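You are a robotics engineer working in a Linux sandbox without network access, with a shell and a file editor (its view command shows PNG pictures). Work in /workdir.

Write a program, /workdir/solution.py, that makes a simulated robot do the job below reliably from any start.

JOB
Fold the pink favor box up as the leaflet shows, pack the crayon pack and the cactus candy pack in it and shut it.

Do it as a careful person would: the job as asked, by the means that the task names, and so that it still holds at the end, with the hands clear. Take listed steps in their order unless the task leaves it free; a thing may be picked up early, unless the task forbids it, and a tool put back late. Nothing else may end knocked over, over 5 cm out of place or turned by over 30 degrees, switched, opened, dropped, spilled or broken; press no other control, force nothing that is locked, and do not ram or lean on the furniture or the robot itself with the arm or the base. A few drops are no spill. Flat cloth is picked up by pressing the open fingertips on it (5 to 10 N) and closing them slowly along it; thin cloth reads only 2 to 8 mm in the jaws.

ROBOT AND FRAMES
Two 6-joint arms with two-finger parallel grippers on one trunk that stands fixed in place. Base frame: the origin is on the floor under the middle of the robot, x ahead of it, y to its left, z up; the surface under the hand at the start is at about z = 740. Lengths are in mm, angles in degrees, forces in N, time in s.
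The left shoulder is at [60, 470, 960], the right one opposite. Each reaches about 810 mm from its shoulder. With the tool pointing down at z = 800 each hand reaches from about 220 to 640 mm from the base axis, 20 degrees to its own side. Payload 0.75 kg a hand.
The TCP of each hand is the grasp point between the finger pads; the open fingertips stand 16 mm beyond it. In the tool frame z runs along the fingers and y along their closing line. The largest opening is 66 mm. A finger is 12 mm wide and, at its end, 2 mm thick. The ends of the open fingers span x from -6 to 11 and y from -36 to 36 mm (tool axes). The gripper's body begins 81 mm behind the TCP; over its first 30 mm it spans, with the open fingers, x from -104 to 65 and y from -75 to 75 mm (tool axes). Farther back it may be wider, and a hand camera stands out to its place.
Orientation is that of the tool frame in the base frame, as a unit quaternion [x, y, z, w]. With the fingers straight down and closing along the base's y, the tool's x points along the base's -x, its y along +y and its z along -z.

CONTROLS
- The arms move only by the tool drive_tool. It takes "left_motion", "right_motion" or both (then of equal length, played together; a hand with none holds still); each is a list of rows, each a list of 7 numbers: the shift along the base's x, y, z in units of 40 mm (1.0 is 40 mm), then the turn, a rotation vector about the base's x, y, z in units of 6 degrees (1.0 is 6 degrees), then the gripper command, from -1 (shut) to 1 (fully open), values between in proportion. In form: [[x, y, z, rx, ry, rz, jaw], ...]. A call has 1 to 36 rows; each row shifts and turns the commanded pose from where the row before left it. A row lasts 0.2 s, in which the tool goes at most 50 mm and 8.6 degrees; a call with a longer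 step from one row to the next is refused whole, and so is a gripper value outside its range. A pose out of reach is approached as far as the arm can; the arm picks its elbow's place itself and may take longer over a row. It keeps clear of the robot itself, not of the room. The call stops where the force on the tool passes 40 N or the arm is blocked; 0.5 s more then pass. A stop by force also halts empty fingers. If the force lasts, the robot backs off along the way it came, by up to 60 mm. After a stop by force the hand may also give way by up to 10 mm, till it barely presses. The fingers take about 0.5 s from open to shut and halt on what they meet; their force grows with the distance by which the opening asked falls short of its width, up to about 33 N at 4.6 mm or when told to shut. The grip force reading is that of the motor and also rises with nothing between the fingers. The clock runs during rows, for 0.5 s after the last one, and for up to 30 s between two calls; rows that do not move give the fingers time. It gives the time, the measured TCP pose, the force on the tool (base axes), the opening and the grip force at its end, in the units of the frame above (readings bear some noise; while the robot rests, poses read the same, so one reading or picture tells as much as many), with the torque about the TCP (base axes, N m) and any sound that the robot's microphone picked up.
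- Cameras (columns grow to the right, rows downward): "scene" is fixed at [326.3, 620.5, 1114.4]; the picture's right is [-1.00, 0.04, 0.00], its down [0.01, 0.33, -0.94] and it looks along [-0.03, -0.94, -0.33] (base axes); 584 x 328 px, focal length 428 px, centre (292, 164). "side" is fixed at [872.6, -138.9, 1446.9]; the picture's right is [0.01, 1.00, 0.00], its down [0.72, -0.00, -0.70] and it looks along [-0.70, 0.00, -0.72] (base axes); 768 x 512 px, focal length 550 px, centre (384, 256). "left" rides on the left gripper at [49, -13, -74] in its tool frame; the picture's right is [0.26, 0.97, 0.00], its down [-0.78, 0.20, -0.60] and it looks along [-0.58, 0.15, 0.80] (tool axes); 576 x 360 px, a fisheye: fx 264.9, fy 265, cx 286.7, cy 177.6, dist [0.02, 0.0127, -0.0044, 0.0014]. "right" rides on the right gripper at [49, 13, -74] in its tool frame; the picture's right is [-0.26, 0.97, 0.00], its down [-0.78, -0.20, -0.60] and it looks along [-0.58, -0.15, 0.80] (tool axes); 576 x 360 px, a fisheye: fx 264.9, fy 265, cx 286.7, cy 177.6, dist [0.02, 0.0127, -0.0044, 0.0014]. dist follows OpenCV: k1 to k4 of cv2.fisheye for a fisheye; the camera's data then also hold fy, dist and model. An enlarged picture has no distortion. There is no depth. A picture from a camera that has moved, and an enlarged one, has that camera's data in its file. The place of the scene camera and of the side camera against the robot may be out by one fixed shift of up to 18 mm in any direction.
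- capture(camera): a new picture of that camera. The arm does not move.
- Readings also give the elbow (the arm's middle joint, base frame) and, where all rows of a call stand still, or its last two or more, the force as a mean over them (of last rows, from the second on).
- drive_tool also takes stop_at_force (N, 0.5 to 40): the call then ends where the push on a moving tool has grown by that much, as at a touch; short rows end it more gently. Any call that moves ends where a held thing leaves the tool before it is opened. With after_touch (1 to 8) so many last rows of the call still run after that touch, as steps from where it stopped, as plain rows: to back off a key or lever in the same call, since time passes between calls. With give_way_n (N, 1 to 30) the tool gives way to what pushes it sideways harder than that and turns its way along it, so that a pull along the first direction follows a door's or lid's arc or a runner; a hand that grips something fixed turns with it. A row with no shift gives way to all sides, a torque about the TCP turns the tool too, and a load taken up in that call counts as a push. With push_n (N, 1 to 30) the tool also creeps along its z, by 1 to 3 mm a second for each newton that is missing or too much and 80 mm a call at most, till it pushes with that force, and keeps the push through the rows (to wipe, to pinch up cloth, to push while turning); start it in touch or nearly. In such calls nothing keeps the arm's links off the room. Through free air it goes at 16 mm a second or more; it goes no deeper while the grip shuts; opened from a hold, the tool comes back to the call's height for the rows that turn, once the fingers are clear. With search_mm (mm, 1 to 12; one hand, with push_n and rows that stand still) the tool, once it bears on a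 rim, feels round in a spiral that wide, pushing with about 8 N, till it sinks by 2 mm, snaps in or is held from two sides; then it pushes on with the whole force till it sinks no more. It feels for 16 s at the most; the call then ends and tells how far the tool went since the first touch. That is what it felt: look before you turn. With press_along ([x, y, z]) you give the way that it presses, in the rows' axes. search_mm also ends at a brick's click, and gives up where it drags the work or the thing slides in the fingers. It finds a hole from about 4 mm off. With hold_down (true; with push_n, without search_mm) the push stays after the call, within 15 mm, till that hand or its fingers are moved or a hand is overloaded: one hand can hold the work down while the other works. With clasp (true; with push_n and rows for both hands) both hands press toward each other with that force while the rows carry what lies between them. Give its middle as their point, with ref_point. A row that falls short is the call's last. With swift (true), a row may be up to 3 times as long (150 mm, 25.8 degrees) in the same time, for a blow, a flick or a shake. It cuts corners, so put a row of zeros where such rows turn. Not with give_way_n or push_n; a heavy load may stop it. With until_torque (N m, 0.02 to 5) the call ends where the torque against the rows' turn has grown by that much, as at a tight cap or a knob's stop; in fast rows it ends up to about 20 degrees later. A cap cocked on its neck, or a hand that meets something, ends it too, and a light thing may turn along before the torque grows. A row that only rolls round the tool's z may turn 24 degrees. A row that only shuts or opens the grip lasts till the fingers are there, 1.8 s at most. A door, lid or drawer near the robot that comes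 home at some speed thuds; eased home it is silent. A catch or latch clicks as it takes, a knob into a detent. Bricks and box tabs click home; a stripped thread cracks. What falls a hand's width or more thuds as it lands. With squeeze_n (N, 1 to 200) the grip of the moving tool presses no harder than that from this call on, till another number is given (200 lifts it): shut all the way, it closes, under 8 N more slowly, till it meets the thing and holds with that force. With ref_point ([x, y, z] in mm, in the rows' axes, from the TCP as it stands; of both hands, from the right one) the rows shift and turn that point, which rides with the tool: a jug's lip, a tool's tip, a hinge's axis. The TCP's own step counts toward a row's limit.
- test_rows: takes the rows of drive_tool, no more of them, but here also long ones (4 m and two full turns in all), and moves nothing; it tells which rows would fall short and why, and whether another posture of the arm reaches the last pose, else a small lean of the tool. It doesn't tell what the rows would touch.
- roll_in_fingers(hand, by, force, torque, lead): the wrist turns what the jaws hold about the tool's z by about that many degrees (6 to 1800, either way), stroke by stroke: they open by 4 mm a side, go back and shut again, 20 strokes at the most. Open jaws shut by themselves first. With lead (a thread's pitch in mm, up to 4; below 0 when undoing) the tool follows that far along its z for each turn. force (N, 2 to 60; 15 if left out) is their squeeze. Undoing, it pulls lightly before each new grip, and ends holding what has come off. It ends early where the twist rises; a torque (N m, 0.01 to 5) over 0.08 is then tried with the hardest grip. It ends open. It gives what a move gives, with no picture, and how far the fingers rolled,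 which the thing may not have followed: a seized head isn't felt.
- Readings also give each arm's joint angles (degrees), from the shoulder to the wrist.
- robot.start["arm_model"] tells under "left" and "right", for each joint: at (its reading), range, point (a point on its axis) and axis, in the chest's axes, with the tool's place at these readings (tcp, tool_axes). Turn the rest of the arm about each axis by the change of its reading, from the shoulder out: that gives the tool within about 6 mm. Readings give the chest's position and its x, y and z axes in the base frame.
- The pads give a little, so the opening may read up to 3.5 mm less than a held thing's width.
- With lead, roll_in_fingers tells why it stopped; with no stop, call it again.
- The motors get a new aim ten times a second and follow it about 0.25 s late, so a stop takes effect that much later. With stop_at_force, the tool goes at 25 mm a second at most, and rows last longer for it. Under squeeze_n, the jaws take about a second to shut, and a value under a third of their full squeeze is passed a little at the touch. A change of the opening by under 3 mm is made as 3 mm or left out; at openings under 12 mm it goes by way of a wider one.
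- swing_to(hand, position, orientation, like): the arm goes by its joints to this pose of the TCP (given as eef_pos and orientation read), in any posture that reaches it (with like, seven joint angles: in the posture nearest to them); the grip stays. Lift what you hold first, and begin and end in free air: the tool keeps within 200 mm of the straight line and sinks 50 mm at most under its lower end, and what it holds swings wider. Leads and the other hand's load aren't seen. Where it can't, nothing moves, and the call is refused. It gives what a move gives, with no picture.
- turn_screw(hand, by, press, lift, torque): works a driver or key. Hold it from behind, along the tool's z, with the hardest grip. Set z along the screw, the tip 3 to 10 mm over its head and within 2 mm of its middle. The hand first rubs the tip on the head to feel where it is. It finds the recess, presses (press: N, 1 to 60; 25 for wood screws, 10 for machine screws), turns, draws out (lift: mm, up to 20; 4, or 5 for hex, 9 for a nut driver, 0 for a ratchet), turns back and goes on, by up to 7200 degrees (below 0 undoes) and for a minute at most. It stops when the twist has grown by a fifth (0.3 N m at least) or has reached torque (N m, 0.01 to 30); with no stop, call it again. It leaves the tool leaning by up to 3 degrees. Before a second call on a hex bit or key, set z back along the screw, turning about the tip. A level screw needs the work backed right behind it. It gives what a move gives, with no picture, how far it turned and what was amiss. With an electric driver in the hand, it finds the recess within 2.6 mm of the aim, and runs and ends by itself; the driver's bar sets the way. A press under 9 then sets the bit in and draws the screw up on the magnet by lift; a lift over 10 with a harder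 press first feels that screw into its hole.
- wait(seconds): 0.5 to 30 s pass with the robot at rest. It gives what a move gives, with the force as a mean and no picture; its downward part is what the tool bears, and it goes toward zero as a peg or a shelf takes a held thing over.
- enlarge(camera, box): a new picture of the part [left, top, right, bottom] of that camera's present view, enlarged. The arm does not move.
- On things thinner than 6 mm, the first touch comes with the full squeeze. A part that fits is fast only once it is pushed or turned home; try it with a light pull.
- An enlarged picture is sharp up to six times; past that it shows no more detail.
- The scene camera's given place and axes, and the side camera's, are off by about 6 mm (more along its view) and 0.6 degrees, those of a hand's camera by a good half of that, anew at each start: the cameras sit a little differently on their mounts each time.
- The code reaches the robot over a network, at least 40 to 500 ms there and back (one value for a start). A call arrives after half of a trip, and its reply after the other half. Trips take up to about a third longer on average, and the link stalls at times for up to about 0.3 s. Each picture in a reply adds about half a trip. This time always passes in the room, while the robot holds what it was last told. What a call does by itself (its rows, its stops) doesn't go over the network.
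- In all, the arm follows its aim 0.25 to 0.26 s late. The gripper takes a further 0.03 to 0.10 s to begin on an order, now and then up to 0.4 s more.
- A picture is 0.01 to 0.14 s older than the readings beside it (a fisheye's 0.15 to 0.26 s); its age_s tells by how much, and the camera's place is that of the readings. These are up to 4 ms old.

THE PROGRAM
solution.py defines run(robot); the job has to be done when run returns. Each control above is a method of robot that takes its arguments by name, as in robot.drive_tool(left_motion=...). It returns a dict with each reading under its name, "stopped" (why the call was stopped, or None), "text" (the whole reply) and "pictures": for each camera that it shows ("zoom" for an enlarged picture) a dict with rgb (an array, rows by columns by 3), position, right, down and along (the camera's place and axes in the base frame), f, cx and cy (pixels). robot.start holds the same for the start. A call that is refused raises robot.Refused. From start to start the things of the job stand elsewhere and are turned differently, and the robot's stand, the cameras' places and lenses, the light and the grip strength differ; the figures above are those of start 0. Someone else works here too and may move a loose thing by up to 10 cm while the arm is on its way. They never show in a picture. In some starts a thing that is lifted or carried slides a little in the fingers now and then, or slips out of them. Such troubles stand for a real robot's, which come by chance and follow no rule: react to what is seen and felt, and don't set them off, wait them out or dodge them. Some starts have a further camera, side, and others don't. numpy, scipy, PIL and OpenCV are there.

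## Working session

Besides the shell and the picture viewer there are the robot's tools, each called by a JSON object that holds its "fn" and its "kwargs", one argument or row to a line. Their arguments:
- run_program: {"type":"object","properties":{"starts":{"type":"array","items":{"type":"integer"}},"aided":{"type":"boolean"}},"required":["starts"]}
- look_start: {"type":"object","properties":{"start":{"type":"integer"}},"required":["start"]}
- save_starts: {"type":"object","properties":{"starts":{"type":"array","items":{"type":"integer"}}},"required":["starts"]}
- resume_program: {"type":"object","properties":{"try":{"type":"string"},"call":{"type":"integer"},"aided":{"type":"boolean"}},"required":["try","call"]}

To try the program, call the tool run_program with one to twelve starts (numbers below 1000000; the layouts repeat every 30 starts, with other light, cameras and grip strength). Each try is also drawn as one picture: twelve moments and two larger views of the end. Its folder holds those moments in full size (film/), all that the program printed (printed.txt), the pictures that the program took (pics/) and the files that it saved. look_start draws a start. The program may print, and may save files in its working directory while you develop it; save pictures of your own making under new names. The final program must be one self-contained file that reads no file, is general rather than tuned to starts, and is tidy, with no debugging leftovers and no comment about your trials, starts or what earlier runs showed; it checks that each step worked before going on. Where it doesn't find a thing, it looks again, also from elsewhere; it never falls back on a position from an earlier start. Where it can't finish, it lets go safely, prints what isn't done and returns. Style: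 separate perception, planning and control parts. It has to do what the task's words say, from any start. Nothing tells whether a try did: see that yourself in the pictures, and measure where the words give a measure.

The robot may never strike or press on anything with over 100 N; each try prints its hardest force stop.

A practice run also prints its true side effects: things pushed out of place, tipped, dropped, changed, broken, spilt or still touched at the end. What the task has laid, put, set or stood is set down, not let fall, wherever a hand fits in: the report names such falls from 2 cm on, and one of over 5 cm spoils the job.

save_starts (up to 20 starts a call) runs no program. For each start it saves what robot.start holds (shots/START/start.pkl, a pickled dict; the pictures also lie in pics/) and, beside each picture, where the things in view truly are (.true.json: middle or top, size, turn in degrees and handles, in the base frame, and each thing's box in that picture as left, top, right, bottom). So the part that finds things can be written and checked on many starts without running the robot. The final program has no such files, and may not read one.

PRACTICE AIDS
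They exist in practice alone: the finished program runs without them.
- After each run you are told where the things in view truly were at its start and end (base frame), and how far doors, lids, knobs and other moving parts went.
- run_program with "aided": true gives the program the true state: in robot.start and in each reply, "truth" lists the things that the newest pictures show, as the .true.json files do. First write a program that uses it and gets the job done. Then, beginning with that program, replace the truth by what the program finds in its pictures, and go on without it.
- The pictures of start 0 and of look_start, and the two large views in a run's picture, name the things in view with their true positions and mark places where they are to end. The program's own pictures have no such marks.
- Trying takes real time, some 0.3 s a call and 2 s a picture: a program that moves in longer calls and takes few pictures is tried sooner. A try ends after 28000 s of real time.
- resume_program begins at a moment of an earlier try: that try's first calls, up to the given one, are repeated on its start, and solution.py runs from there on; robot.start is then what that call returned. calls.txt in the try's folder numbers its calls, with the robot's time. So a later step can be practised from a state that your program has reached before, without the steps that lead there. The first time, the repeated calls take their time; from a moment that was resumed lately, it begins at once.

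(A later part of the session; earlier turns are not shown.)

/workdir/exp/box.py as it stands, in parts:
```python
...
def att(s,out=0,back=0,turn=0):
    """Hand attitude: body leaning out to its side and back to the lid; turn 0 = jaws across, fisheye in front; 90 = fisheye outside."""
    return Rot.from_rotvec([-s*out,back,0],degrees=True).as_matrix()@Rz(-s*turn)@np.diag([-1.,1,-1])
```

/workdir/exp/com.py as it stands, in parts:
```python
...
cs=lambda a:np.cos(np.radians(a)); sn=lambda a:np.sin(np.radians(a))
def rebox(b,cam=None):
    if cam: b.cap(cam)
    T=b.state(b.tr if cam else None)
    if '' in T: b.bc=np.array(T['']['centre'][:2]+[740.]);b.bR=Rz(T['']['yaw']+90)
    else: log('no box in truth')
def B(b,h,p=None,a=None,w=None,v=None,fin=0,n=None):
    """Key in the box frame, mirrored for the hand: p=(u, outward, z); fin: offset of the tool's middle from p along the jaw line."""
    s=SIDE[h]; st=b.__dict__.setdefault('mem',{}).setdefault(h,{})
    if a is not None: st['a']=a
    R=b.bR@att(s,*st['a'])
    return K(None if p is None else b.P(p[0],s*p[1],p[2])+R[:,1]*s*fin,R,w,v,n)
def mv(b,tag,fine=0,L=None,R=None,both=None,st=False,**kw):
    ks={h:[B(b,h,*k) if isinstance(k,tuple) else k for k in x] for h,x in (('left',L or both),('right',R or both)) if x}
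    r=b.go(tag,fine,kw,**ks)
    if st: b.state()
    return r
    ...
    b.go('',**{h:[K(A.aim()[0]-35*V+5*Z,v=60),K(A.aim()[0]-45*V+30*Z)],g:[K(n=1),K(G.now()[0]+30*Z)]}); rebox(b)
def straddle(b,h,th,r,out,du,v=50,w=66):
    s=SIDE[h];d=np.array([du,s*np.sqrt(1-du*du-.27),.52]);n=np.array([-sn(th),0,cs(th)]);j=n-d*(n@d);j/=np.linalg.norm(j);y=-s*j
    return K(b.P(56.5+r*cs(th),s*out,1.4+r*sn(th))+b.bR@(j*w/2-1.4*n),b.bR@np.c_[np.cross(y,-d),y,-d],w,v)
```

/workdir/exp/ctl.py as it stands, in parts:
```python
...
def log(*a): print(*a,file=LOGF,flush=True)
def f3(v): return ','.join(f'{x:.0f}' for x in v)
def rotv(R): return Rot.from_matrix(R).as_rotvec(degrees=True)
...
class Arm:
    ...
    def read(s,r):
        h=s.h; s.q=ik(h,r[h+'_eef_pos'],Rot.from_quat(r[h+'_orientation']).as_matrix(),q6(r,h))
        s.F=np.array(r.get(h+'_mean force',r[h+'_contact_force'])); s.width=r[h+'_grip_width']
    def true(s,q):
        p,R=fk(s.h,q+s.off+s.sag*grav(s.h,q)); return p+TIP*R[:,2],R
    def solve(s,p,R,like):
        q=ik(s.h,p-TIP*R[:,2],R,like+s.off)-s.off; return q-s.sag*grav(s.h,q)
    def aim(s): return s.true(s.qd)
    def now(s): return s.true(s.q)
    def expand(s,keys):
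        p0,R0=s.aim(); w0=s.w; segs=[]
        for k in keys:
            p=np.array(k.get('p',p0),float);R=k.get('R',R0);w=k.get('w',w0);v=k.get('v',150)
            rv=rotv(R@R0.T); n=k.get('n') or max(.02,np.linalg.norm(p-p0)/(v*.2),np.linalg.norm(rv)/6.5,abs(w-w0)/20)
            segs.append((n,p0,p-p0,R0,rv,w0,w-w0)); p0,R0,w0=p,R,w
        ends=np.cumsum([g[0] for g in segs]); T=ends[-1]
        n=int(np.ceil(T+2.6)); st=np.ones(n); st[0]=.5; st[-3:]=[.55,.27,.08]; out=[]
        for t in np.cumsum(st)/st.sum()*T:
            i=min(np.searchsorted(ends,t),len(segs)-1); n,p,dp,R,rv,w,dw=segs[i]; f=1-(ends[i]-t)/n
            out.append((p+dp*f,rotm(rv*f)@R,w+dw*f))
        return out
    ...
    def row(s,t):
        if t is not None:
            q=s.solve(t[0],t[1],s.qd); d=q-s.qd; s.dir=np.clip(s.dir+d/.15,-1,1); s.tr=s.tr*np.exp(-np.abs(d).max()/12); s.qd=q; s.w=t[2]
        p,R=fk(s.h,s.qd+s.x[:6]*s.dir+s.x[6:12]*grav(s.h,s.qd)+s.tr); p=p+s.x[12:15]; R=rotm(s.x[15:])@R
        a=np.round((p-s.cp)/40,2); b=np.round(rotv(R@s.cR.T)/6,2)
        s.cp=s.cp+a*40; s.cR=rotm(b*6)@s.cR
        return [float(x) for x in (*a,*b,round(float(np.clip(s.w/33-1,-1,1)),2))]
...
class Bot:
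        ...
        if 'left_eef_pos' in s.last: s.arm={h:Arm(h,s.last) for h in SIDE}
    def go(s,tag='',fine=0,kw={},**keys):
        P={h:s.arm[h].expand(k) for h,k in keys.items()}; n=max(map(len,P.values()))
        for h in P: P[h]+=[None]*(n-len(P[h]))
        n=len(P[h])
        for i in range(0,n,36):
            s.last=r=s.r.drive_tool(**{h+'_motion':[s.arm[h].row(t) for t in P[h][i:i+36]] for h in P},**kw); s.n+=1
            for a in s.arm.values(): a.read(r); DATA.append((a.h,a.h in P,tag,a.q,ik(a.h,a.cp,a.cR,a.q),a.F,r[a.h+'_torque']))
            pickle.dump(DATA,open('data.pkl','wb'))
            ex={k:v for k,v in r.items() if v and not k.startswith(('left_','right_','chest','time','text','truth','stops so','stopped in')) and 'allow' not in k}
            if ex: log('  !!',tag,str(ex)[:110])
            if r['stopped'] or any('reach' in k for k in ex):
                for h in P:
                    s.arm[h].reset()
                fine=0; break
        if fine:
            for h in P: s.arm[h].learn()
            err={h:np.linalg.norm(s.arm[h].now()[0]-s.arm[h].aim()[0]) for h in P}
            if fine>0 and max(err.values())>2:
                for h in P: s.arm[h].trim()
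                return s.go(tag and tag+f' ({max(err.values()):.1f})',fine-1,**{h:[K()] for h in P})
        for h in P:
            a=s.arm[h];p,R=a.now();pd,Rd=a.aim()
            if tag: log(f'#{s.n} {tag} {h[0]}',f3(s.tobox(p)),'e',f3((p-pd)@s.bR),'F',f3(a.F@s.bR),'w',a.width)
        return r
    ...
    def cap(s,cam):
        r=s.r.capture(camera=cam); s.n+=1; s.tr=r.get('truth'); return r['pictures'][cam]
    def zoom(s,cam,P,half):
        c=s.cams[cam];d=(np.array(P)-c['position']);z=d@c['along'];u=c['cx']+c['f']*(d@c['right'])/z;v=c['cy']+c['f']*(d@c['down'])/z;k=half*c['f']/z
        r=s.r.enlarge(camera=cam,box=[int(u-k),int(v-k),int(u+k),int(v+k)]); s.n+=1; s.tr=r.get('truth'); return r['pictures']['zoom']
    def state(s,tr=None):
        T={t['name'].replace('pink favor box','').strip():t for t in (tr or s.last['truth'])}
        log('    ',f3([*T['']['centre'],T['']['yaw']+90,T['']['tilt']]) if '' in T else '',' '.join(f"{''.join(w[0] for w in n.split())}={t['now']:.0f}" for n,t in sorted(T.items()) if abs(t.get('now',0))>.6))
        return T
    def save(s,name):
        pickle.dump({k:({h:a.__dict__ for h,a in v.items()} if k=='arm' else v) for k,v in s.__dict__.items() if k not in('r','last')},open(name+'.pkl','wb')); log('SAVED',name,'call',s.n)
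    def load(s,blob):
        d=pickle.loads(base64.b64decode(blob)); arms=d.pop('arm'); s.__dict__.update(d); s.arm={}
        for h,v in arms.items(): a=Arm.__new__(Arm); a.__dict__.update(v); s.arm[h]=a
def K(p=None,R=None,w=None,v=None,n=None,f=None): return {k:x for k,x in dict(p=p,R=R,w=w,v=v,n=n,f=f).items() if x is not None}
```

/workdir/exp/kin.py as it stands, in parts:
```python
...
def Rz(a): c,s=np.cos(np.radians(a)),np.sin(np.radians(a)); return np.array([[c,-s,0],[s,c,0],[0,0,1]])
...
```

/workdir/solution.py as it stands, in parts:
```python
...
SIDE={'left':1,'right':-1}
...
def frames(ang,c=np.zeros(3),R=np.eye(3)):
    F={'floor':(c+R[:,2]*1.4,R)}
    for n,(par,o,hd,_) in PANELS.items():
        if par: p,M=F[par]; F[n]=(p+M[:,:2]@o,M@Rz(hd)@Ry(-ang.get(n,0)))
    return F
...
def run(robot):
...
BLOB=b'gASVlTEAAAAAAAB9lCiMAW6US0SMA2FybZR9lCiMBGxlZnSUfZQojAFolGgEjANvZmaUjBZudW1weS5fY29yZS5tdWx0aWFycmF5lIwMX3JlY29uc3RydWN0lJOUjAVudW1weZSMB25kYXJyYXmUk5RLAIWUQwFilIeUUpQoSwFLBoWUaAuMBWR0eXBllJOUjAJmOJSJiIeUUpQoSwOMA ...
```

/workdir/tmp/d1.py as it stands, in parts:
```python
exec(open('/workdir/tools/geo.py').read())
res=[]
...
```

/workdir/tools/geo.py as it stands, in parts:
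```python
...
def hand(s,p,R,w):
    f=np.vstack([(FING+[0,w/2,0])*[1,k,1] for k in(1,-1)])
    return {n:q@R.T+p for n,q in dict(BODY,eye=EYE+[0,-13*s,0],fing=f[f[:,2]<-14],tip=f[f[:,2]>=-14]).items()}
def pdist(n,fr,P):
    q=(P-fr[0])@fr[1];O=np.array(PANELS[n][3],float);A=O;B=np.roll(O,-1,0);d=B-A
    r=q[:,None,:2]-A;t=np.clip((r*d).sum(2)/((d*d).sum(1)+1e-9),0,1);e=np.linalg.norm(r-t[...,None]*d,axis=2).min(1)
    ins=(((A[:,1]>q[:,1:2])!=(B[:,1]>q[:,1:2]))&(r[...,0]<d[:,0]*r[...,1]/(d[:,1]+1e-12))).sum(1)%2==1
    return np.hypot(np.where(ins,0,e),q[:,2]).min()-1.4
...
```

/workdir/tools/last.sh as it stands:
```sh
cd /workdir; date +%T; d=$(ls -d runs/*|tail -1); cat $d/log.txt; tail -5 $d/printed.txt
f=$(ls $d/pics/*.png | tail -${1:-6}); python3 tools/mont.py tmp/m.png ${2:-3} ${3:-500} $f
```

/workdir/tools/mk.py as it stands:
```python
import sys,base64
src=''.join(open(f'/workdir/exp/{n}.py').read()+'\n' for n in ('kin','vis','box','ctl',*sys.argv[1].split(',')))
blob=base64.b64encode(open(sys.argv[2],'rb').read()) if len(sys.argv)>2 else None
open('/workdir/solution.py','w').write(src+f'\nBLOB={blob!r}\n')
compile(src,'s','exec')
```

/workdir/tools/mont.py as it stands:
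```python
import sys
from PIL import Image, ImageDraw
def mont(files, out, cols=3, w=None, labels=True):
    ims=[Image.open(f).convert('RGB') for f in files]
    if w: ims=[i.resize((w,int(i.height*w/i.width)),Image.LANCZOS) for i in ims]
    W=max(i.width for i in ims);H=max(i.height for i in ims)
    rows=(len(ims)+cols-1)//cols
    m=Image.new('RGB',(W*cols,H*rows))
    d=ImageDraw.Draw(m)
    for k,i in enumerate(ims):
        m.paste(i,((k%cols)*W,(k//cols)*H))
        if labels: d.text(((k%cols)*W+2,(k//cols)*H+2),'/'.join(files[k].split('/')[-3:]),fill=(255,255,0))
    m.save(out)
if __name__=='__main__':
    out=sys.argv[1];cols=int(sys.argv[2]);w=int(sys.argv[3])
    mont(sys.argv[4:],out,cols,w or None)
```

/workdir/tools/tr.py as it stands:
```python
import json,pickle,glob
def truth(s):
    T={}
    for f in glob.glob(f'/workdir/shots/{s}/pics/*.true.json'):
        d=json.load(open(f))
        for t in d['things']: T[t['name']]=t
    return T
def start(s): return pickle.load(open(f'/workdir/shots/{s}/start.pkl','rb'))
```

View /workdir/tmp/m.png

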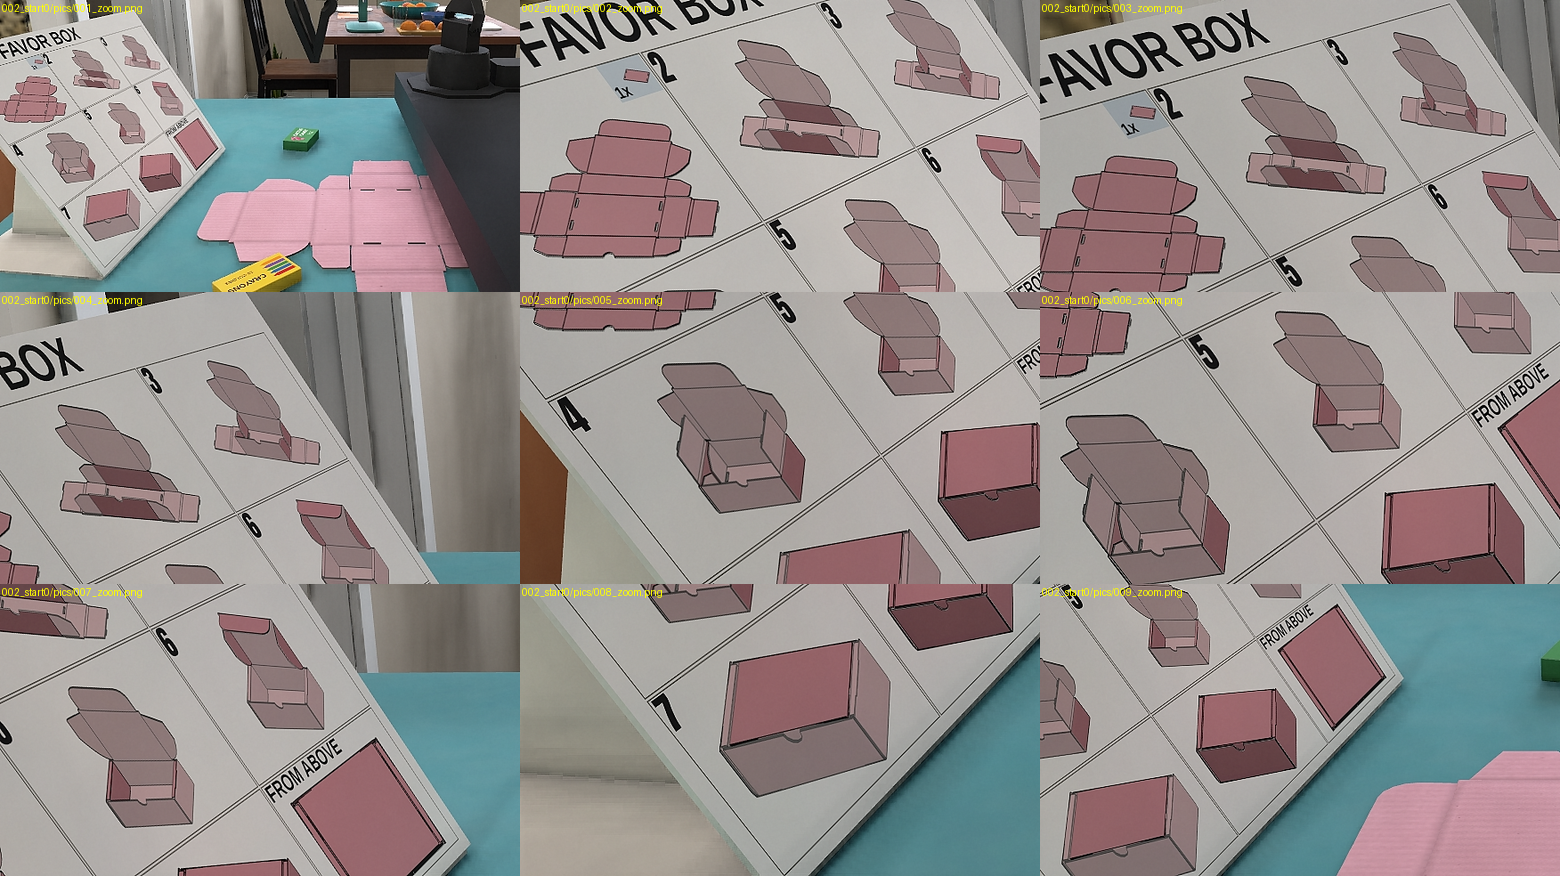

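```bash
cd /workdir
cat > tools/dry.py <<'E'
import sys,os,base64
os.chdir('/workdir/tmp')
exec(open('/workdir/tools/geo.py').read())
exec(open('/workdir/solution.py').read())
LO=np.array([-175,-104,2,-175,-105,-175]);HI=np.array([175,70,178,175,126,175])
ANG={}
def clear(b,ang):
    F=frames(ang,b.bc,b.bR);H={};out={}
    for h,a in b.arm.items():
        p,R=a.aim();p=p.copy();p[2]=max(p[2],740);s=SIDE[h];H[h]=hand(s,p,R,a.w)
        out[h[0]+'.reach']=600-np.linalg.norm(p-(16+HAND)*R[:,2]-[60,470*s,960])
        m=np.minimum(a.qd-LO,HI-a.qd);out[f'{h[0]}.J{m.argmin()+1}']=m.min()+3;out[h[0]+'.sing']=abs(a.qd[4])-8
        for n,P in H[h].items():
            if n=='tip': continue
            if n!='fing': out[f'{h[0]}.{n}/table']=P[:,2].min()-740
            out[f'{h[0]}.{n}/plate']=np.maximum(P[:,0]-150,P[:,2]-833).min()
            for m in F:
                if F[m][0][2]>742 or abs(F[m][1][2,2])<.999: out[f'{h[0]}.{n}/{m}']=pdist(m,F[m],P[::2])+(7 if n=='fing' else 0)
    for n,P in H['left'].items():
        T=cKDTree(P)
        for m,Q in H['right'].items(): out[f'l.{n}|r.{m}']=T.query(Q[::2],distance_upper_bound=40)[0].min()-6
    return out
def go(s,tag='',fine=0,kw={},ang={},**keys):
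    P={h:s.arm[h].expand(k) for h,k in keys.items()}; n=max(map(len,P.values()));W={};A0=dict(ANG);ANG.update(ang)
    for i in range(n):
        for h in P:
            a=s.arm[h];q=a.qd
            if i<len(P[h]): a.row(P[h][i]); a.q=a.qd
            if np.abs(q-a.qd).max()>25: W[h[0]+'.jump']=-np.abs(q-a.qd).max()
        if i%2==0 and i<n-2 or i==n-1:
            f=min(1,(i+.5)/max(n-2.6,.5))
            for k,d in clear(s,{k:A0.get(k,0)*(1-f)+v*f for k,v in ANG.items()}).items(): W[k]=min(W.get(k,99),d)
    bad=' '.join(f'{k}={d-(7 if "fing/" in k and "plate" not in k else 0):.0f}' for k,d in sorted(W.items(),key=lambda x:x[1])[:5] if d<8)
    if bad or '-v' in sys.argv: print(tag,*[h[0]+':'+f3(s.arm[h].qd) for h in P],bad)
    return {}
Bot.go=go
Bot.cap=Bot.zoom=Bot.state=Bot.save=lambda *a,**k:None
def rebox(b,cam=None,**ang): ANG.update(ang); b.ang=dict(ANG)
def press(b,hs,force,tag=''):
    for h in hs:
        p,R=b.arm[h].aim();p[2]=742+abs(R[2,1])*b.arm[h].w/2;b.go('press',**{h:[K(p)]})
class Rb: start={}
run(Rb)
E
python3 - <<'E'
import re
p='/workdir/exp/ctl.py';s=open(p).read()
s=s.replace("def go(s,tag='',fine=0,kw={},**keys):","def go(s,tag='',fine=0,kw={},ang={},**keys):")
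open(p,'w').write(s)
p='/workdir/exp/com.py';s=open(p).read()
s=s.replace("def rebox(b,cam=None):","NAMES={'fw':'front','bw':'back','l':'lid','tf':'tuck'}\ndef rebox(b,cam=None,**ang):")
s=s.replace("    else: log('no box in truth')","    else: log('no box in truth')\n    for n,t in T.items():\n        k=''.join(w[0] for w in n.split())\n        if 'now' in t: b.__dict__.setdefault('ang',{})[NAMES.get(k,k)]=t['now']")
s=s.replace("st=False,**kw):","st=False,ang={},**kw):").replace("r=b.go(tag,fine,kw,**ks)","r=b.go(tag,fine,kw,ang,**ks)")
open(p,'w').write(s)
import sys;sys.path.insert(0,'/workdir/tools')
from tr import *
for s in (19,0):
    for n,t in truth(s).items():
        if 'pink' not in n or n=='pink favor box': print(s,n,t.get('centre'),t.get('size'),t.get('yaw'))
E
which gcc cc g++; python3 -c "import numba" ; grep -n "off" exp/e[3-7].py | head
```

```text
19 pink favor box [346.0, -62.0, 741.0] [176.0, 113.0, 3.0] -110.0
19 crayon pack [344.0, 274.0, 749.0] [92.0, 46.0, 18.0] 87.0
19 cactus candy pack [588.0, -273.0, 750.0] [80.0, 50.0, 20.0] 172.0
0 pink favor box [247.0, -71.0, 741.0] [176.0, 113.0, 3.0] -92.0
0 crayon pack [419.0, 97.0, 749.0] [92.0, 46.0, 18.0] 40.0
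0 cactus candy pack [391.0, -376.0, 750.0] [80.0, 50.0, 20.0] -105.0
exp/e3.py:4:    L.off=np.array([.43,.95,-1.45,-1.69,1.03,4.14]);L.sag=np.array([0,.07,.16,-.5,-1.3,0])
exp/e3.py:5:    Rr.off=np.array([.08,1.89,-2.27,-1.73,3.71,2.49]);Rr.sag=np.array([0,-.07,.1,-.4,-.2,0])which: no gcc in (/usr/local/sbin:/usr/local/bin:/usr/sbin:/usr/bin:/sbin:/bin)
which: no cc in (/usr/local/sbin:/usr/local/bin:/usr/sbin:/usr/bin:/sbin:/bin)
which: no g++ in (/usr/local/sbin:/usr/local/bin:/usr/sbin:/usr/bin:/sbin:/bin)
Traceback (most recent call last):
  File "<string>", line 1, in <module>
    import numba
ModuleNotFoundError: No module named 'numba'
```

View /workdir/runs/018_start19/film.png

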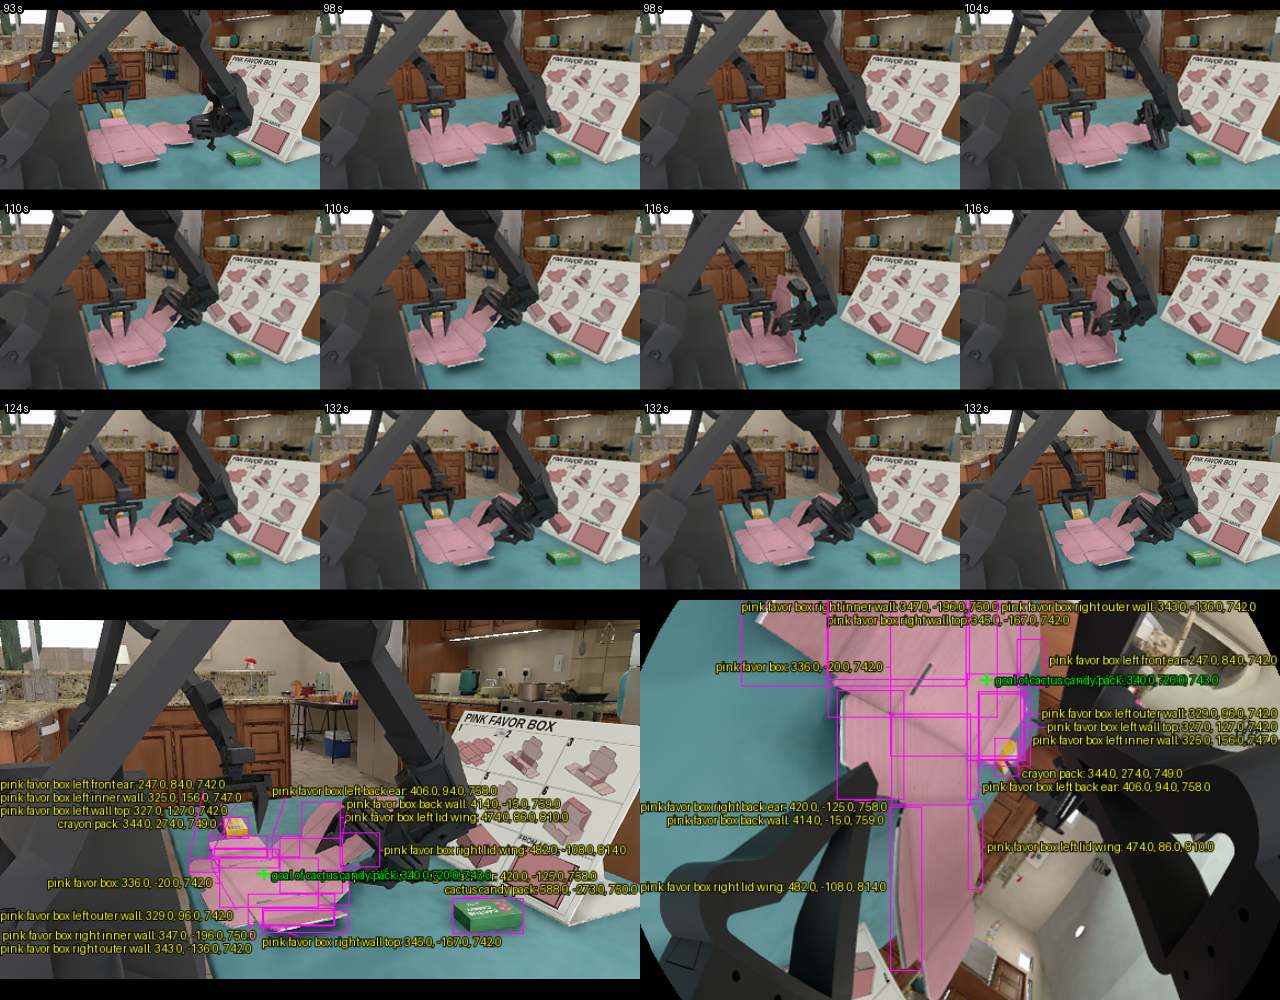

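```bash
cd /workdir; python3 - <<'E'
p='/workdir/exp/com.py';s=open(p).read()
s=s.replace("def straddle(b,h,th,r,out,du,v=50,w=66):","def straddle(b,h,th,r,out,du,dz=.52,v=50,w=66):").replace("np.sqrt(1-du*du-.27),.52]","np.sqrt(1-du*du-dz*dz),dz]")
s+='''
def up(b,h,d=30): return K(b.arm[h].now()[0]+d*Z)
def barc(th,r,v): return (56.5+r*cs(th)+4*sn(th),v,1.4+r*sn(th)-4*cs(th))
'''
open(p,'w').write(s)
E
cat > exp/e10.py <<'E'
def run(robot):
    b=Bot(robot); b.load(BLOB); rebox(b,back=88,rlw=16,liw=13,riw=19)
    b.go('rel',right=[straddle(b,'right',70,47,58,.4),straddle(b,'right',38,47,62,.55)],ang=dict(back=40)); b.state()
    mv(b,'rehold',-1,L=[up(b,'left'),((-60,40,50),(10,0,135),66),((-98,-30,40),(0,0,180)),((-98,-30,12),)]); rebox(b); press(b,['left'],20,'hold')
    for th,du,dz in ((65,.45,.52),(90,.4,.52),(110,.3,.56),(125,.15,.6),(140,0,.62)):
        b.go(f'arc{th}',right=[straddle(b,'right',th,44,62,du,dz)],ang=dict(back=th-12)); b.state()
    b.zoom('scene',b.P(0,0,70),170); b.save('lean')
    mv(b,'leave',L=[up(b,'left',8)],st=1)
    mv(b,'round',-1,L=[((-98,120,12),),((-60,170,40),(10,0,150)),((30,150,80),(20,10,90),0),((29,35,60),(20,12,90))],st=1); rebox(b)
    mv(b,'take',L=[((27,35,28),None,None,40)],st=1,ang=dict(back=135))
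    A=b.arm['right'];p,R=A.now()
    mv(b,'out',R=[K(p+b.bR@[0,-25,8],v=50),K(p+b.bR@[0,-100,20])],st=1)
    for th in (155,170,182): mv(b,f'down{th}',L=[(barc(th,45,35),None,None,40)],st=1,ang=dict(back=th-10))
    b.zoom('scene',b.P(0,0,70),170)
    mv(b,'back',L=[(barc(150,45,35),None,None,40),(barc(125,45,35),(20,20,70),None,40)],st=1,ang=dict(back=125))
    mv(b,'back',L=[(barc(100,45,35),(25,30,50),None,40),(barc(75,45,35),(28,33,50),None,40)],st=1,ang=dict(back=90))
    b.cap('side'); b.save('back')
E
python3 tools/mk.py com,e10 runs/018_start19/up.pkl; python3 tools/dry.py -v
```

```text
rel r:30,52,77,60,75,-69 r.rail/rlw=-1 r.wrist/rlw=-1 r.d405/tuck=1 r.fing/lid=-1 l.rail/lid=7
rehold l:73,50,66,2,63,-110 r.rail/rlw=-1 r.d405/tuck=5 r.wrist/rlw=5
press l:73,51,66,2,62,-110 r.rail/rlw=-1 r.d405/tuck=5 r.wrist/rlw=5
arc65 r:30,44,93,67,66,-97 r.rail/rlw=-1 r.wrist/rlw=4 r.fing/rlw=-1 r.fing/lid=-1 r.fing/back=-1
arc90 r:31,41,102,73,61,-125 r.rail/rlw=-0 r.wrist/rlw=1 r.fing/rlw=-1 r.fing/lid=-1 r.fing/back=-0
arc110 r:33,37,111,80,53,-150 r.rail/rlw=3 r.wrist/rlw=5 r.fing/lid=-1
arc125 r:36,35,120,94,43,-174 r.J6=4 r.fing/lid=-1
arc140 r:39,34,126,113,38,159 r.jump=-349 r.J6=-1 r.rail/riw=5 r.fing/lid=-1 l.eye/lid=8
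leave l:73,50,66,2,62,-110 l.eye/lid=3 r.rail/riw=5 r.fing/lid=-1
round l:49,38,82,29,53,-59 l.rail/tuck=-1 l.rail/lid=1 l.eye/llw=2 l.eye/lid=2 r.rail/riw=5
take l:49,42,83,30,49,-61 r.rail/riw=5 r.fing/lid=-1
out r:23,27,138,100,44,155 r.rail/riw=5 r.fing/riw=-1
down155 l:50,41,85,31,48,-61 
down170 l:51,42,86,32,46,-62 
down182 l:51,43,86,32,45,-63 
back l:46,45,75,34,61,-42 
back l:39,57,58,45,77,-28 l.rail/lid=5 l.eye/llw=7
```

```bash
cd /workdir; python3 - <<'E'
p='/workdir/exp/com.py';s=open(p).read()
s=s.replace("n=np.array([-sn(th),0,cs(th)]);j=","n=np.array([-sn(min(th,112)),0,cs(min(th,112))]);j=")
open(p,'w').write(s)
p='/workdir/exp/e10.py';s=open(p).read()
s=s.replace("straddle(b,'right',70,47,58,.4),straddle(b,'right',38,47,62,.55)","straddle(b,'right',70,65,62,.35,.4),straddle(b,'right',38,80,64,.35,.42)")
s=s.replace("for th,du,dz in ((65,.45,.52),(90,.4,.52),(110,.3,.56),(125,.15,.6),(140,0,.62)):","for th,r,du,dz in ((65,55,.35,.38),(90,44,.35,.38),(110,44,.25,.42),(125,44,.15,.47),(142,44,0,.52)):").replace("th,44,62,du,dz","th,r,62,du,dz")
s=s.replace("((-60,170,40),(10,0,150)),((30,150,80),(20,10,90),0)","((-60,180,40),(10,0,150)),((40,170,60),(20,12,90),0)")
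open(p,'w').write(s)
E
python3 tools/mk.py com,e10 runs/018_start19/up.pkl; python3 tools/dry.py
```

```text
rel r:27,47,88,75,67,-78 r.rail/rlw=1 r.wrist/rlw=3 r.fing/lid=-1 l.rail/lid=7 l.rail/llw=7
rehold l:73,50,66,2,63,-110 r.rail/rlw=5
press l:73,51,66,2,62,-110 r.rail/rlw=5
arc65 r:28,44,100,82,66,-111 r.rail/rlw=4 r.fing/rlw=-1 r.fing/lid=-1 r.fing/back=-1 r.fing/rbe=0
arc90 r:29,44,106,84,64,-140 r.rail/rlw=4 r.fing/rlw=-1 r.fing/lid=-1 r.fing/back=-1 r.fing/rbe=-0
arc110 r:31,41,114,93,58,-167 r.eye/riw=2 r.fing/lid=-1 r.fing/rlw=-1
arc125 r:34,39,121,102,52,-174 r.eye/riw=1 r.J6=4 r.fing/lid=-1 r.fing/back=-1 r.fing/rlw=0
arc142 r:39,37,127,120,46,176 r.jump=-358 r.eye/riw=-1 r.J6=1 l.eye/lid=3 l.wrist/tuck=5
leave l:73,50,66,2,62,-110 l.eye/lid=-1 r.eye/riw=-1 r.J6=2 l.wrist/tuck=4 r.fing/rbe=-1
round l:49,38,82,29,53,-59 l.eye/lid=-1 r.eye/riw=-1 l.eye/llw=0 l.rail/tuck=0 r.J6=2
take l:49,42,83,30,49,-61 r.eye/riw=-1 r.J6=2 r.fing/back=-1 r.fing/rbe=-1 r.fing/lid=1
out r:22,30,139,105,51,172 r.eye/riw=-1 r.J6=2
down155 l:50,41,85,31,48,-61 r.J6=6
down170 l:51,42,86,32,46,-62 r.J6=6
down182 l:51,43,86,32,45,-63 r.J6=6
back l:46,45,75,34,61,-42 r.J6=6
back l:39,57,58,45,77,-28 l.rail/lid=5 r.J6=6 l.eye/llw=7
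```

```bash
cd /workdir; sed -i 's/min(th,112)/min(th,105)/g' exp/com.py; sed -i 's/(110,44,.25,.42),(125,44,.15,.47),(142,44,0,.52)/(110,44,.25,.5),(125,44,.12,.55),(140,44,0,.6)/' exp/e10.py
python3 tools/mk.py com,e10 runs/018_start19/up.pkl; python3 tools/dry.py | cut -c1-120
```

```text
rel r:27,47,88,75,67,-78 r.rail/rlw=1 r.wrist/rlw=3 r.fing/lid=-1 l.rail/lid=7 l.rail/llw=7
rehold l:73,50,66,2,63,-110 r.rail/rlw=5
press l:73,51,66,2,62,-110 r.rail/rlw=5
arc65 r:28,44,100,82,66,-111 r.rail/rlw=4 r.fing/rlw=-1 r.fing/lid=-1 r.fing/back=-1 r.fing/rbe=0
arc90 r:29,44,106,84,64,-140 r.rail/rlw=4 r.fing/rlw=-1 r.fing/lid=-1 r.fing/back=-1 r.fing/rbe=-0
arc110 r:32,38,114,89,53,-155 r.fing/lid=-1 r.fing/rlw=-1 r.fing/back=1
arc125 r:36,35,122,101,45,-162 r.fing/lid=-1 r.fing/back=-1
arc140 r:41,33,127,115,38,-170 r.rail/rlw=3 r.fing/back=-1 r.fing/rbe=-1 r.fing/lid=-0 r.J6=8
leave l:73,50,66,2,62,-110 r.rail/rlw=3 l.eye/lid=3 r.fing/back=-1 r.fing/rbe=-1 r.J6=8
round l:49,38,82,29,53,-59 l.rail/tuck=-0 l.rail/lid=2 l.eye/llw=2 l.eye/lid=2 r.rail/rlw=3
take l:49,42,83,30,49,-61 r.rail/rlw=3 r.fing/back=-0 r.fing/rbe=-0 r.J6=8
out r:25,25,139,102,44,-174 r.J6=4
down155 l:50,41,85,31,48,-61 r.J6=4
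down170 l:51,42,86,32,46,-62 r.J6=4
down182 l:51,43,86,32,45,-63 r.J6=4
back l:46,45,75,34,61,-42 r.J6=4
back l:39,57,58,45,77,-28 r.J6=4 l.rail/lid=5 l.eye/llw=7
```

{"fn": "resume_program", "kwargs": {
  "try": "018_start19",
  "call": 61,
  "aided": true
}}

```text
start 19: the program ran to its end; ended at 158 s after 21 calls; force stops 0; side effects: favor box right inner is still touched; favor box right dust is still touched; favor box left dust is still touched; picture: runs/020_start19/film.png
truly, at the start (base frame, mm): pink favor box middle [346.0, -62.0, 741.0], turned -110.0 degrees; crayon pack middle [344.0, 274.0, 749.0], turned 87.0 degrees; pink favor box inside top [349.0, -63.0, 743.0], turned -110.0 degrees; cactus candy pack middle [588.0, -273.0, 750.0], turned 172.0 degrees; pink favor box left inner wall middle [408.0, 104.0, 741.0], turned to 0.0 degrees (shut 90.0, open 0.0); pink favor box left wall top middle [397.0, 76.0, 741.0], turned to 0.0 degrees (shut 90.0, open 0.0); pink favor box left outer wall middle [386.0, 47.0, 741.0], turned to -0.0 degrees (shut 90.0, open 0.0); pink favor box left front ear middle [307.0, 70.0, 741.0], turned to -0.0 degrees (shut 90.0, open 0.0); pink favor box left back ear middle [462.0, 12.0, 741.0], turned to 0.0 degrees (shut 90.0, open 0.0); pink favor box right outer wall middle [305.0, -170.0, 741.0], turned to -0.0 degrees (shut 90.0, open 0.0); pink favor box right wall top middle [294.0, -199.0, 741.0], turned to 0.0 degrees (shut 90.0, open 0.0); pink favor box right back ear middle [385.0, -194.0, 741.0], turned to 0.0 degrees (shut 90.0, open 0.0); pink favor box right inner wall middle [284.0, -228.0, 741.0], turned to 0.0 degrees (shut 90.0, open 0.0); pink favor box right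 front ear middle [230.0, -136.0, 741.0], turned to -0.0 degrees (shut 90.0, open 0.0); pink favor box back wall middle [425.0, -91.0, 741.0], turned to -0.0 degrees (shut 90.0, open 0.0); pink favor box front wall middle [267.0, -32.0, 741.0], turned to 0.0 degrees (shut 90.0, open 0.0)
truly, at the end (base frame, mm): pink favor box middle [209.0, -20.0, 751.0], turned -109.0 degrees; crayon pack middle [344.0, 274.0, 749.0], turned 87.0 degrees; pink favor box inside top [213.0, -21.0, 752.0], turned -109.0 degrees; cactus candy pack middle [588.0, -273.0, 750.0], turned 172.0 degrees; pink favor box left lid wing middle [382.0, 23.0, 800.0], turned to -1.5 degrees (shut 90.0, open 0.0); pink favor box right lid wing middle [316.0, -159.0, 807.0], turned to 17.9 degrees (shut 90.0, open 0.0); pink favor box left back ear middle [318.0, 58.0, 755.0], turned to -1.5 degrees (shut 90.0, open 0.0); pink favor box right back ear middle [246.0, -149.0, 756.0], turned to -0.1 degrees (shut 90.0, open 0.0); pink favor box lid middle [349.0, -69.0, 800.0], turned to -0.3 degrees (shut 90.0, open 0.0); pink favor box back wall middle [283.0, -46.0, 757.0], turned to 41.7 degrees (shut 90.0, open 0.0); pink favor box tuck flap middle [413.0, -90.0, 842.0], turned to 0.0 degrees (shut 90.0, open 0.0); pink favor box right wall top middle [160.0, -159.0, 751.0], turned to -1.1 degrees (shut 90.0, open 0.0); pink favor box right inner wall middle [152.0, -187.0, 757.0], turned to 15.5 degrees (shut 90.0, open 0.0); pink favor box right outer wall middle [171.0, -130.0, 751.0], turned to -1.0 degrees (shut 90.0, open 0.0); pink favor box left outer wall middle [247.0, 90.0, 751.0], turned to 0.9 degrees (shut 90.0, open 0.0); pink favor box left wall top middle [257.0, 119.0, 752.0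], turned to 2.2 degrees (shut 90.0, open 0.0)
truly, parts that move: pink favor box left inner wall turns from 90 (shut) to 0 (open) degrees: 0 at the start, 0 to 13.4 on the way, 13.4 at the end; pink favor box left wall top turns from 90 (shut) to 0 (open) degrees: 0 at the start, 0 to 2.2 on the way, 2.2 at the end; pink favor box left outer wall turns from 90 (shut) to 0 (open) degrees: -0 at the start, -0 to 2.9 on the way, 0.9 at the end; pink favor box left front ear turns from 90 (shut) to 0 (open) degrees: -0 at the start, -0 to 0.1 on the way, 0.1 at the end; pink favor box left back ear turns from 90 (shut) to 0 (open) degrees: 0 at the start, -3.4 to 0 on the way, -1.5 at the end; pink favor box right outer wall turns from 90 (shut) to 0 (open) degrees: -0 at the start, -3 to 0.1 on the way, -1 at the end; pink favor box right wall top turns from 90 (shut) to 0 (open) degrees: 0 at the start, -1.1 to 0 on the way, -1.1 at the end; pink favor box right back ear turns from 90 (shut) to 0 (open) degrees: 0 at the start, -0.1 to 0.2 on the way, -0.1 at the end
```

```bash
sh /workdir/tools/last.sh 3 3 500
```

```text
13:15:38
     312,-18,741,1,0 bw=88 lwt=2 l=-3 riw=19 rlw=17
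#62 rel r 97,-60,73 e -1,0,-2 F -10,-4,4 w 65.5
     311,-19,741,1,0 bw=40 liw=13 lwt=2 rlw=17
#63 rehold l -98,-29,13 e -0,1,1 F 1,-1,3 w 64.7
     311,-17,741,1,0 bw=40 riw=19 rlw=17
#64 hold l -97,-32,-3 e -0,-1,11 F -5,16,16 w 65.5
#65 hold l -97,-35,-3 e 0,-4,15 F -5,17,19 w 65.8
#66 arc65 r 56,-67,67 e 3,-0,0 F 12,4,-7 w 65.8
     312,-20,743,1,2 bw=58 fw=2 riw=19 rlw=17
#67 arc90 r 33,-73,52 e 6,-0,2 F 12,5,-7 w 66.1
     312,-21,743,1,2 bw=79 fw=2 riw=19 rlw=17
#68 arc110 r 19,-72,46 e 7,1,5 F 12,4,-6 w 66.1
     312,-21,743,0,2 bw=96 fw=2 riw=19 rlw=17
#69 arc125 r 9,-69,40 e 9,0,6 F 12,5,-7 w 66.1
     312,-22,742,0,1 bw=110 riw=19 rlw=17
#70 arc140 r 2,-64,33 e 10,2,9 F 12,5,-4 w 66.1
     312,-23,741,0,0 bw=123 l=-1 riw=19 rlw=17
SAVED lean call 71
#72 leave l -96,-36,6 e 0,1,1 F -1,3,-3 w 64.7
     269,-5,742,-13,0 bw=66 riw=19 rlw=17
#73 round l 30,36,59 e 1,1,-1 F -7,11,3 w 0.0
     260,-2,742,-16,0 bw=60 lwt=2 riw=19 rlw=18
     260,-2,742,-16,0 bw=60 lwt=2 riw=19 rlw=18
#74 take l 47,47,40 e 20,12,12 F 10,9,12 w 0.0
     223,-14,744,-12,1 bw=51 llw=-6 low=1 lwt=2 riw=19 rlw=35
#75 out r 66,-162,53 e 2,3,4 F 3,6,-9 w 65.5
     197,-37,745,-13,3 bw=47 lbe=-1 liw=13 llw=-2 low=1 lwt=2 l=1 riw=18 rlw=17
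#76 down155 l 16,36,21 e -1,1,-3 F 11,-7,-5 w 0.0
     193,-39,749,-12,8 bw=46 lbe=-2 liw=13 llw=-2 low=1 lwt=2 riw=18 rlw=17
#77 down170 l 12,33,16 e -1,-2,2 F 2,0,6 w 0.0
     192,-39,750,-12,8 bw=44 lbe=-3 liw=13 llw=-2 low=1 lwt=2 riw=17 rlw=17
#78 down182 l 12,32,11 e 0,-3,7 F 1,0,11 w 0.0
     192,-37,752,-13,9 bw=37 lbe=-1 liw=13 llw=-2 low=3 lwt=2 l=3 riw=16 rlw=27 row=-3 rwt=-1
#80 back l 33,35,40 e -1,0,-0 F -12,7,2 w 0.0
     196,-36,742,-13,0 bw=42 lbe=-2 liw=13 llw=-2 low=1 lwt=2 riw=16 rlw=17 rwt=-1
#81 back l 72,35,43 e 0,0,-0 F -14,7,3 w 0.0
     209,-20,751,-19,10 bw=42 lbe=-2 llw=-2 low=1 lwt=2 riw=16 rlw=18 row=-1 rwt=-1
SAVED back call 82
```

View /workdir/tmp/m.png

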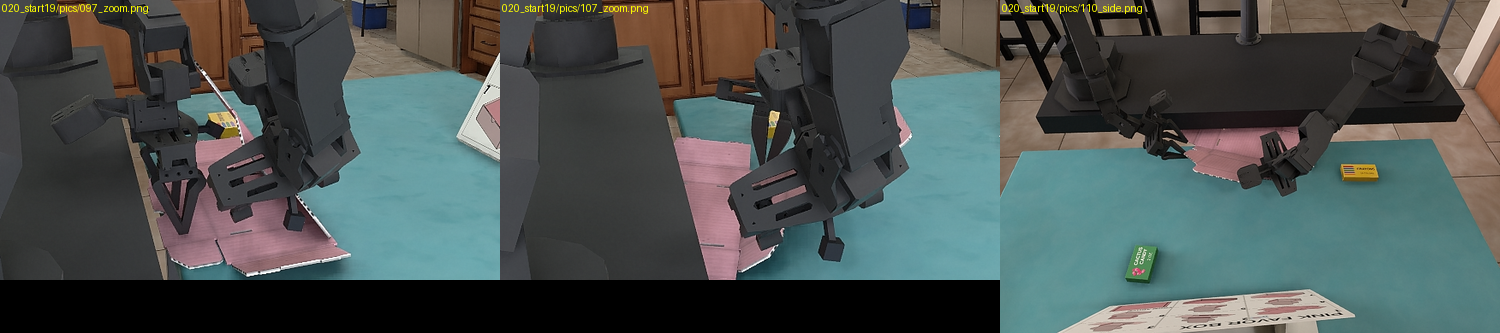

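```bash
cd /workdir
python3 - <<'E'
p='/workdir/exp/ctl.py';s=open(p).read()
s=s.replace("""            segs.append((n,p0,p-p0,R0,rv,w0,w-w0)); p0,R0,w0=p,R,w
""","""            if k.get('j'):
                like=np.array([58,30,90,0,600,0]);qa,qb=s.solve(p0,R0,like),s.solve(p,R,like);m=int(np.abs(qb-qa).max()/15)+1;pa,wa=p0,w0
                for f in np.arange(1,m+1)/m:
                    p1,R1,w1=pa+(p-pa)*f,s.true(qa+(qb-qa)*f)[1],wa+(w-wa)*f;rv=rotv(R1@R0.T)
                    segs.append((max(np.linalg.norm(p1-p0)/(v*.2),np.linalg.norm(rv)/7,np.abs(qb-qa).max()/m/10,.02),p0,p1-p0,R0,rv,w0,w1-w0));p0,R0,w0=p1,R1,w1
                continue
            segs.append((n,p0,p-p0,R0,rv,w0,w-w0)); p0,R0,w0=p,R,w
""")
open(p,'w').write(s)
p='/workdir/exp/com.py';s=open(p).read()
s+='''
def J(b,h,*a,**k): return dict(B(b,h,*a,**k),j=1)
def drag(b,c,yaw,v=115,aL=(12,0,90),aR=(12,0,90),u=0):
    mv(b,'free',-1,L=[J(b,'left',(u,v,60),aL,66),((u,v,25),)],R=[J(b,'right',(u,v,60),aR,66),((u,v,25),)])
    press(b,SIDE,10); z={h:b.arm[h].aim()[0][2]-740 for h in SIDE};c0=b.bc;y0=rotv(b.bR)[2];ks={h:[] for h in SIDE}
    for f in np.arange(1,7)/6:
        b.bc=c0+(np.array([*c,740.])-c0)*f;b.bR=Rz(y0+(yaw-y0)*f)
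        for h in SIDE: ks[h].append(B(b,h,(u,v,z[h]),n=max(abs(yaw-y0)/30,np.linalg.norm(c0[:2]-c)/60,.5)))
    b.go('drag',-1,**{h:ks[h]+[B(b,h,(u,v,40),n=3)] for h in SIDE}); rebox(b)
def farc(th,r,v): return (-56.5-r*cs(th)-4*sn(th),v,1.4+r*sn(th)-4*cs(th))
'''
open(p,'w').write(s)
E
cat > exp/e11.py <<'E'
def run(robot):
    b=Bot(robot); b.load(BLOB); rebox(b,back=123,rlw=16,liw=13,riw=19)
    b.go('rel',right=[straddle(b,'right',110,44,62,.25,.5),straddle(b,'right',85,46,62,.35,.42),straddle(b,'right',55,55,64,.35,.42)],ang=dict(back=64)); b.state()
    mv(b,'out',L=[up(b,'left',40)],R=[straddle(b,'right',45,65,160,.35,.42)]); rebox(b)
    mv(b,'side',L=[((-80,130,60),(5,0,130))],R=[((-10,190,70),(25,0,60))])
    drag(b,(345,0),-85,aL=(10,0,0),aR=(15,0,90),u=-25)
    b.save('turned')
    mv(b,'round',L=[((-90,90,50),),J(b,'left',(-110,0,50),(0,-30,-180))],R=[((30,170,80),(0,0,90)),((170,150,80),(0,30,20)),((150,30,48),(0,53,0))])
    mv(b,'ready',1,L=[((-94,0,12),)],R=[((100,0,42),)]); rebox(b); press(b,['left'],20,'hold')
    for th,a in ((64,53),(95,45),(125,33),(150,25)):
        mv(b,f'arc{th}',R=[(barc(th,43,0),(0,a,0),None,50)],st=1,ang=dict(back=max(64,th-14)))
    b.zoom('side',b.P(0,0,70),200); b.save('lean')
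    mv(b,'leave',L=[up(b,'left',8),((-185,0,15),)],st=1)
    for th in (165,185): mv(b,f'down{th}',R=[(barc(th,43,0),None,None,40)],st=1,ang=dict(back=th-14))
    b.zoom('side',b.P(0,0,70),200)
    mv(b,'back',R=[(barc(th,43,0),(0,a,0),None,50) for th,a in ((150,25),(125,33),(95,42),(70,45))],ang=dict(back=88)); rebox(b,'side')
    b.save('back')
E
python3 tools/mk.py com,e11 runs/020_start19/lean.pkl; python3 tools/dry.py -v| cut -c1-170
```

```text
rel r:28,44,97,78,65,-99 r.rail/rlw=4 r.fing/back=-1 r.wrist/rlw=6 r.fing/rbe=-1 r.fing/lid=-0
out l:73,49,63,2,67,-110 r:16,41,102,70,71,-95 
side l:63,19,114,5,41,-72 r:35,9,133,45,27,-65 
free l:56,27,109,11,35,46 r:51,23,120,22,24,-60 
press l:56,30,109,12,32,45 
press r:51,26,120,25,21,-63 
drag l:44,74,12,9,98,-43 r:77,39,84,-16,50,79 r.eye/plate=-14 l.reach=-6 r.rail/plate=-3 l.J2=-3 r.rail/rlw=-1
round l:43,23,118,54,24,89 r:27,28,129,95,44,28 l.reach=-6 l.J2=-1 r.d405/tuck=-0 r.fing/rlw=-1
ready l:45,30,115,62,21,81 r:33,33,118,94,41,35 
press l:45,32,115,65,20,78 
arc64 r:36,35,115,95,40,37 r.eye/lid=-1 r.eye/tuck=-1 r.fing/lid=-1
arc95 r:41,33,110,81,32,56 r.eye/lid=-1 r.eye/tuck=2 r.fing/lid=-1 r.fing/back=0
arc125 r:47,34,101,51,28,89 r.eye/lid=6 r.fing/lid=-1 r.fing/back=1
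arc150 r:50,37,93,33,32,110 r.fing/lid=-1
leave l:34,23,130,75,22,57 
down165 r:51,39,92,33,31,110 
down185 r:51,41,92,34,30,109 
back r:39,32,113,83,33,52 
```

```bash
cd /workdir; sed -i 's/drag(b,(345,0),-85,aL=(10,0,0),aR=(15,0,90),u=-25)/drag(b,(345,0),-85,75,aL=(14,0,0),aR=(12,0,180),u=-25)/; s/((64,53),(95,45)/((64,57),(95,48)/; s/((170,150,80),(0,30,20)),((150,30,48),(0,53,0))/((175,150,55),(0,45,10)),((150,30,48),(0,57,0))/' exp/e11.py
python3 tools/mk.py com,e11 runs/020_start19/lean.pkl; python3 tools/dry.py | cut -c1-170
```

```text
rel r:28,44,97,78,65,-99 r.rail/rlw=4 r.fing/back=-1 r.wrist/rlw=6 r.fing/rbe=-1 r.fing/lid=-0
drag l:46,65,31,13,91,-43 r:71,42,78,-11,53,-19 r.eye/lid=-1 r.rail/rlw=-1 r.eye/rlw=-1 r.rail/lid=-1 r.wrist/lid=-1
round l:43,23,118,54,24,89 r:26,30,130,98,48,23 r.d405/tuck=-1 r.rail/tuck=1 l.reach=3 r.rail/plate=4 r.d405/lid=5
arc64 r:34,36,116,100,44,31 r.eye/lid=-1 r.eye/tuck=1 r.fing/lid=0
arc95 r:40,33,111,87,34,49 r.eye/lid=1 r.eye/tuck=3 r.fing/lid=-1 r.fing/back=0
arc125 r:47,34,101,51,28,89 r.fing/lid=-1 r.fing/back=0
arc150 r:50,37,93,33,32,110 r.fing/lid=-1
```

```bash
cd /workdir; sed -i 's/R=\[((30,170,80),(0,0,90)),((175,150,55),(0,45,10))/R=[((-10,150,110),(10,0,180)),((110,170,110),(10,10,130)),((210,130,100),(0,35,40)),((200,90,55),(0,52,10))/' exp/e11.py
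python3 tools/mk.py com,e11 runs/020_start19/lean.pkl; python3 tools/dry.py | cut -c1-170 | grep round
```

```text
round l:43,23,118,54,24,89 r:26,30,130,98,48,23 l.reach=3
```

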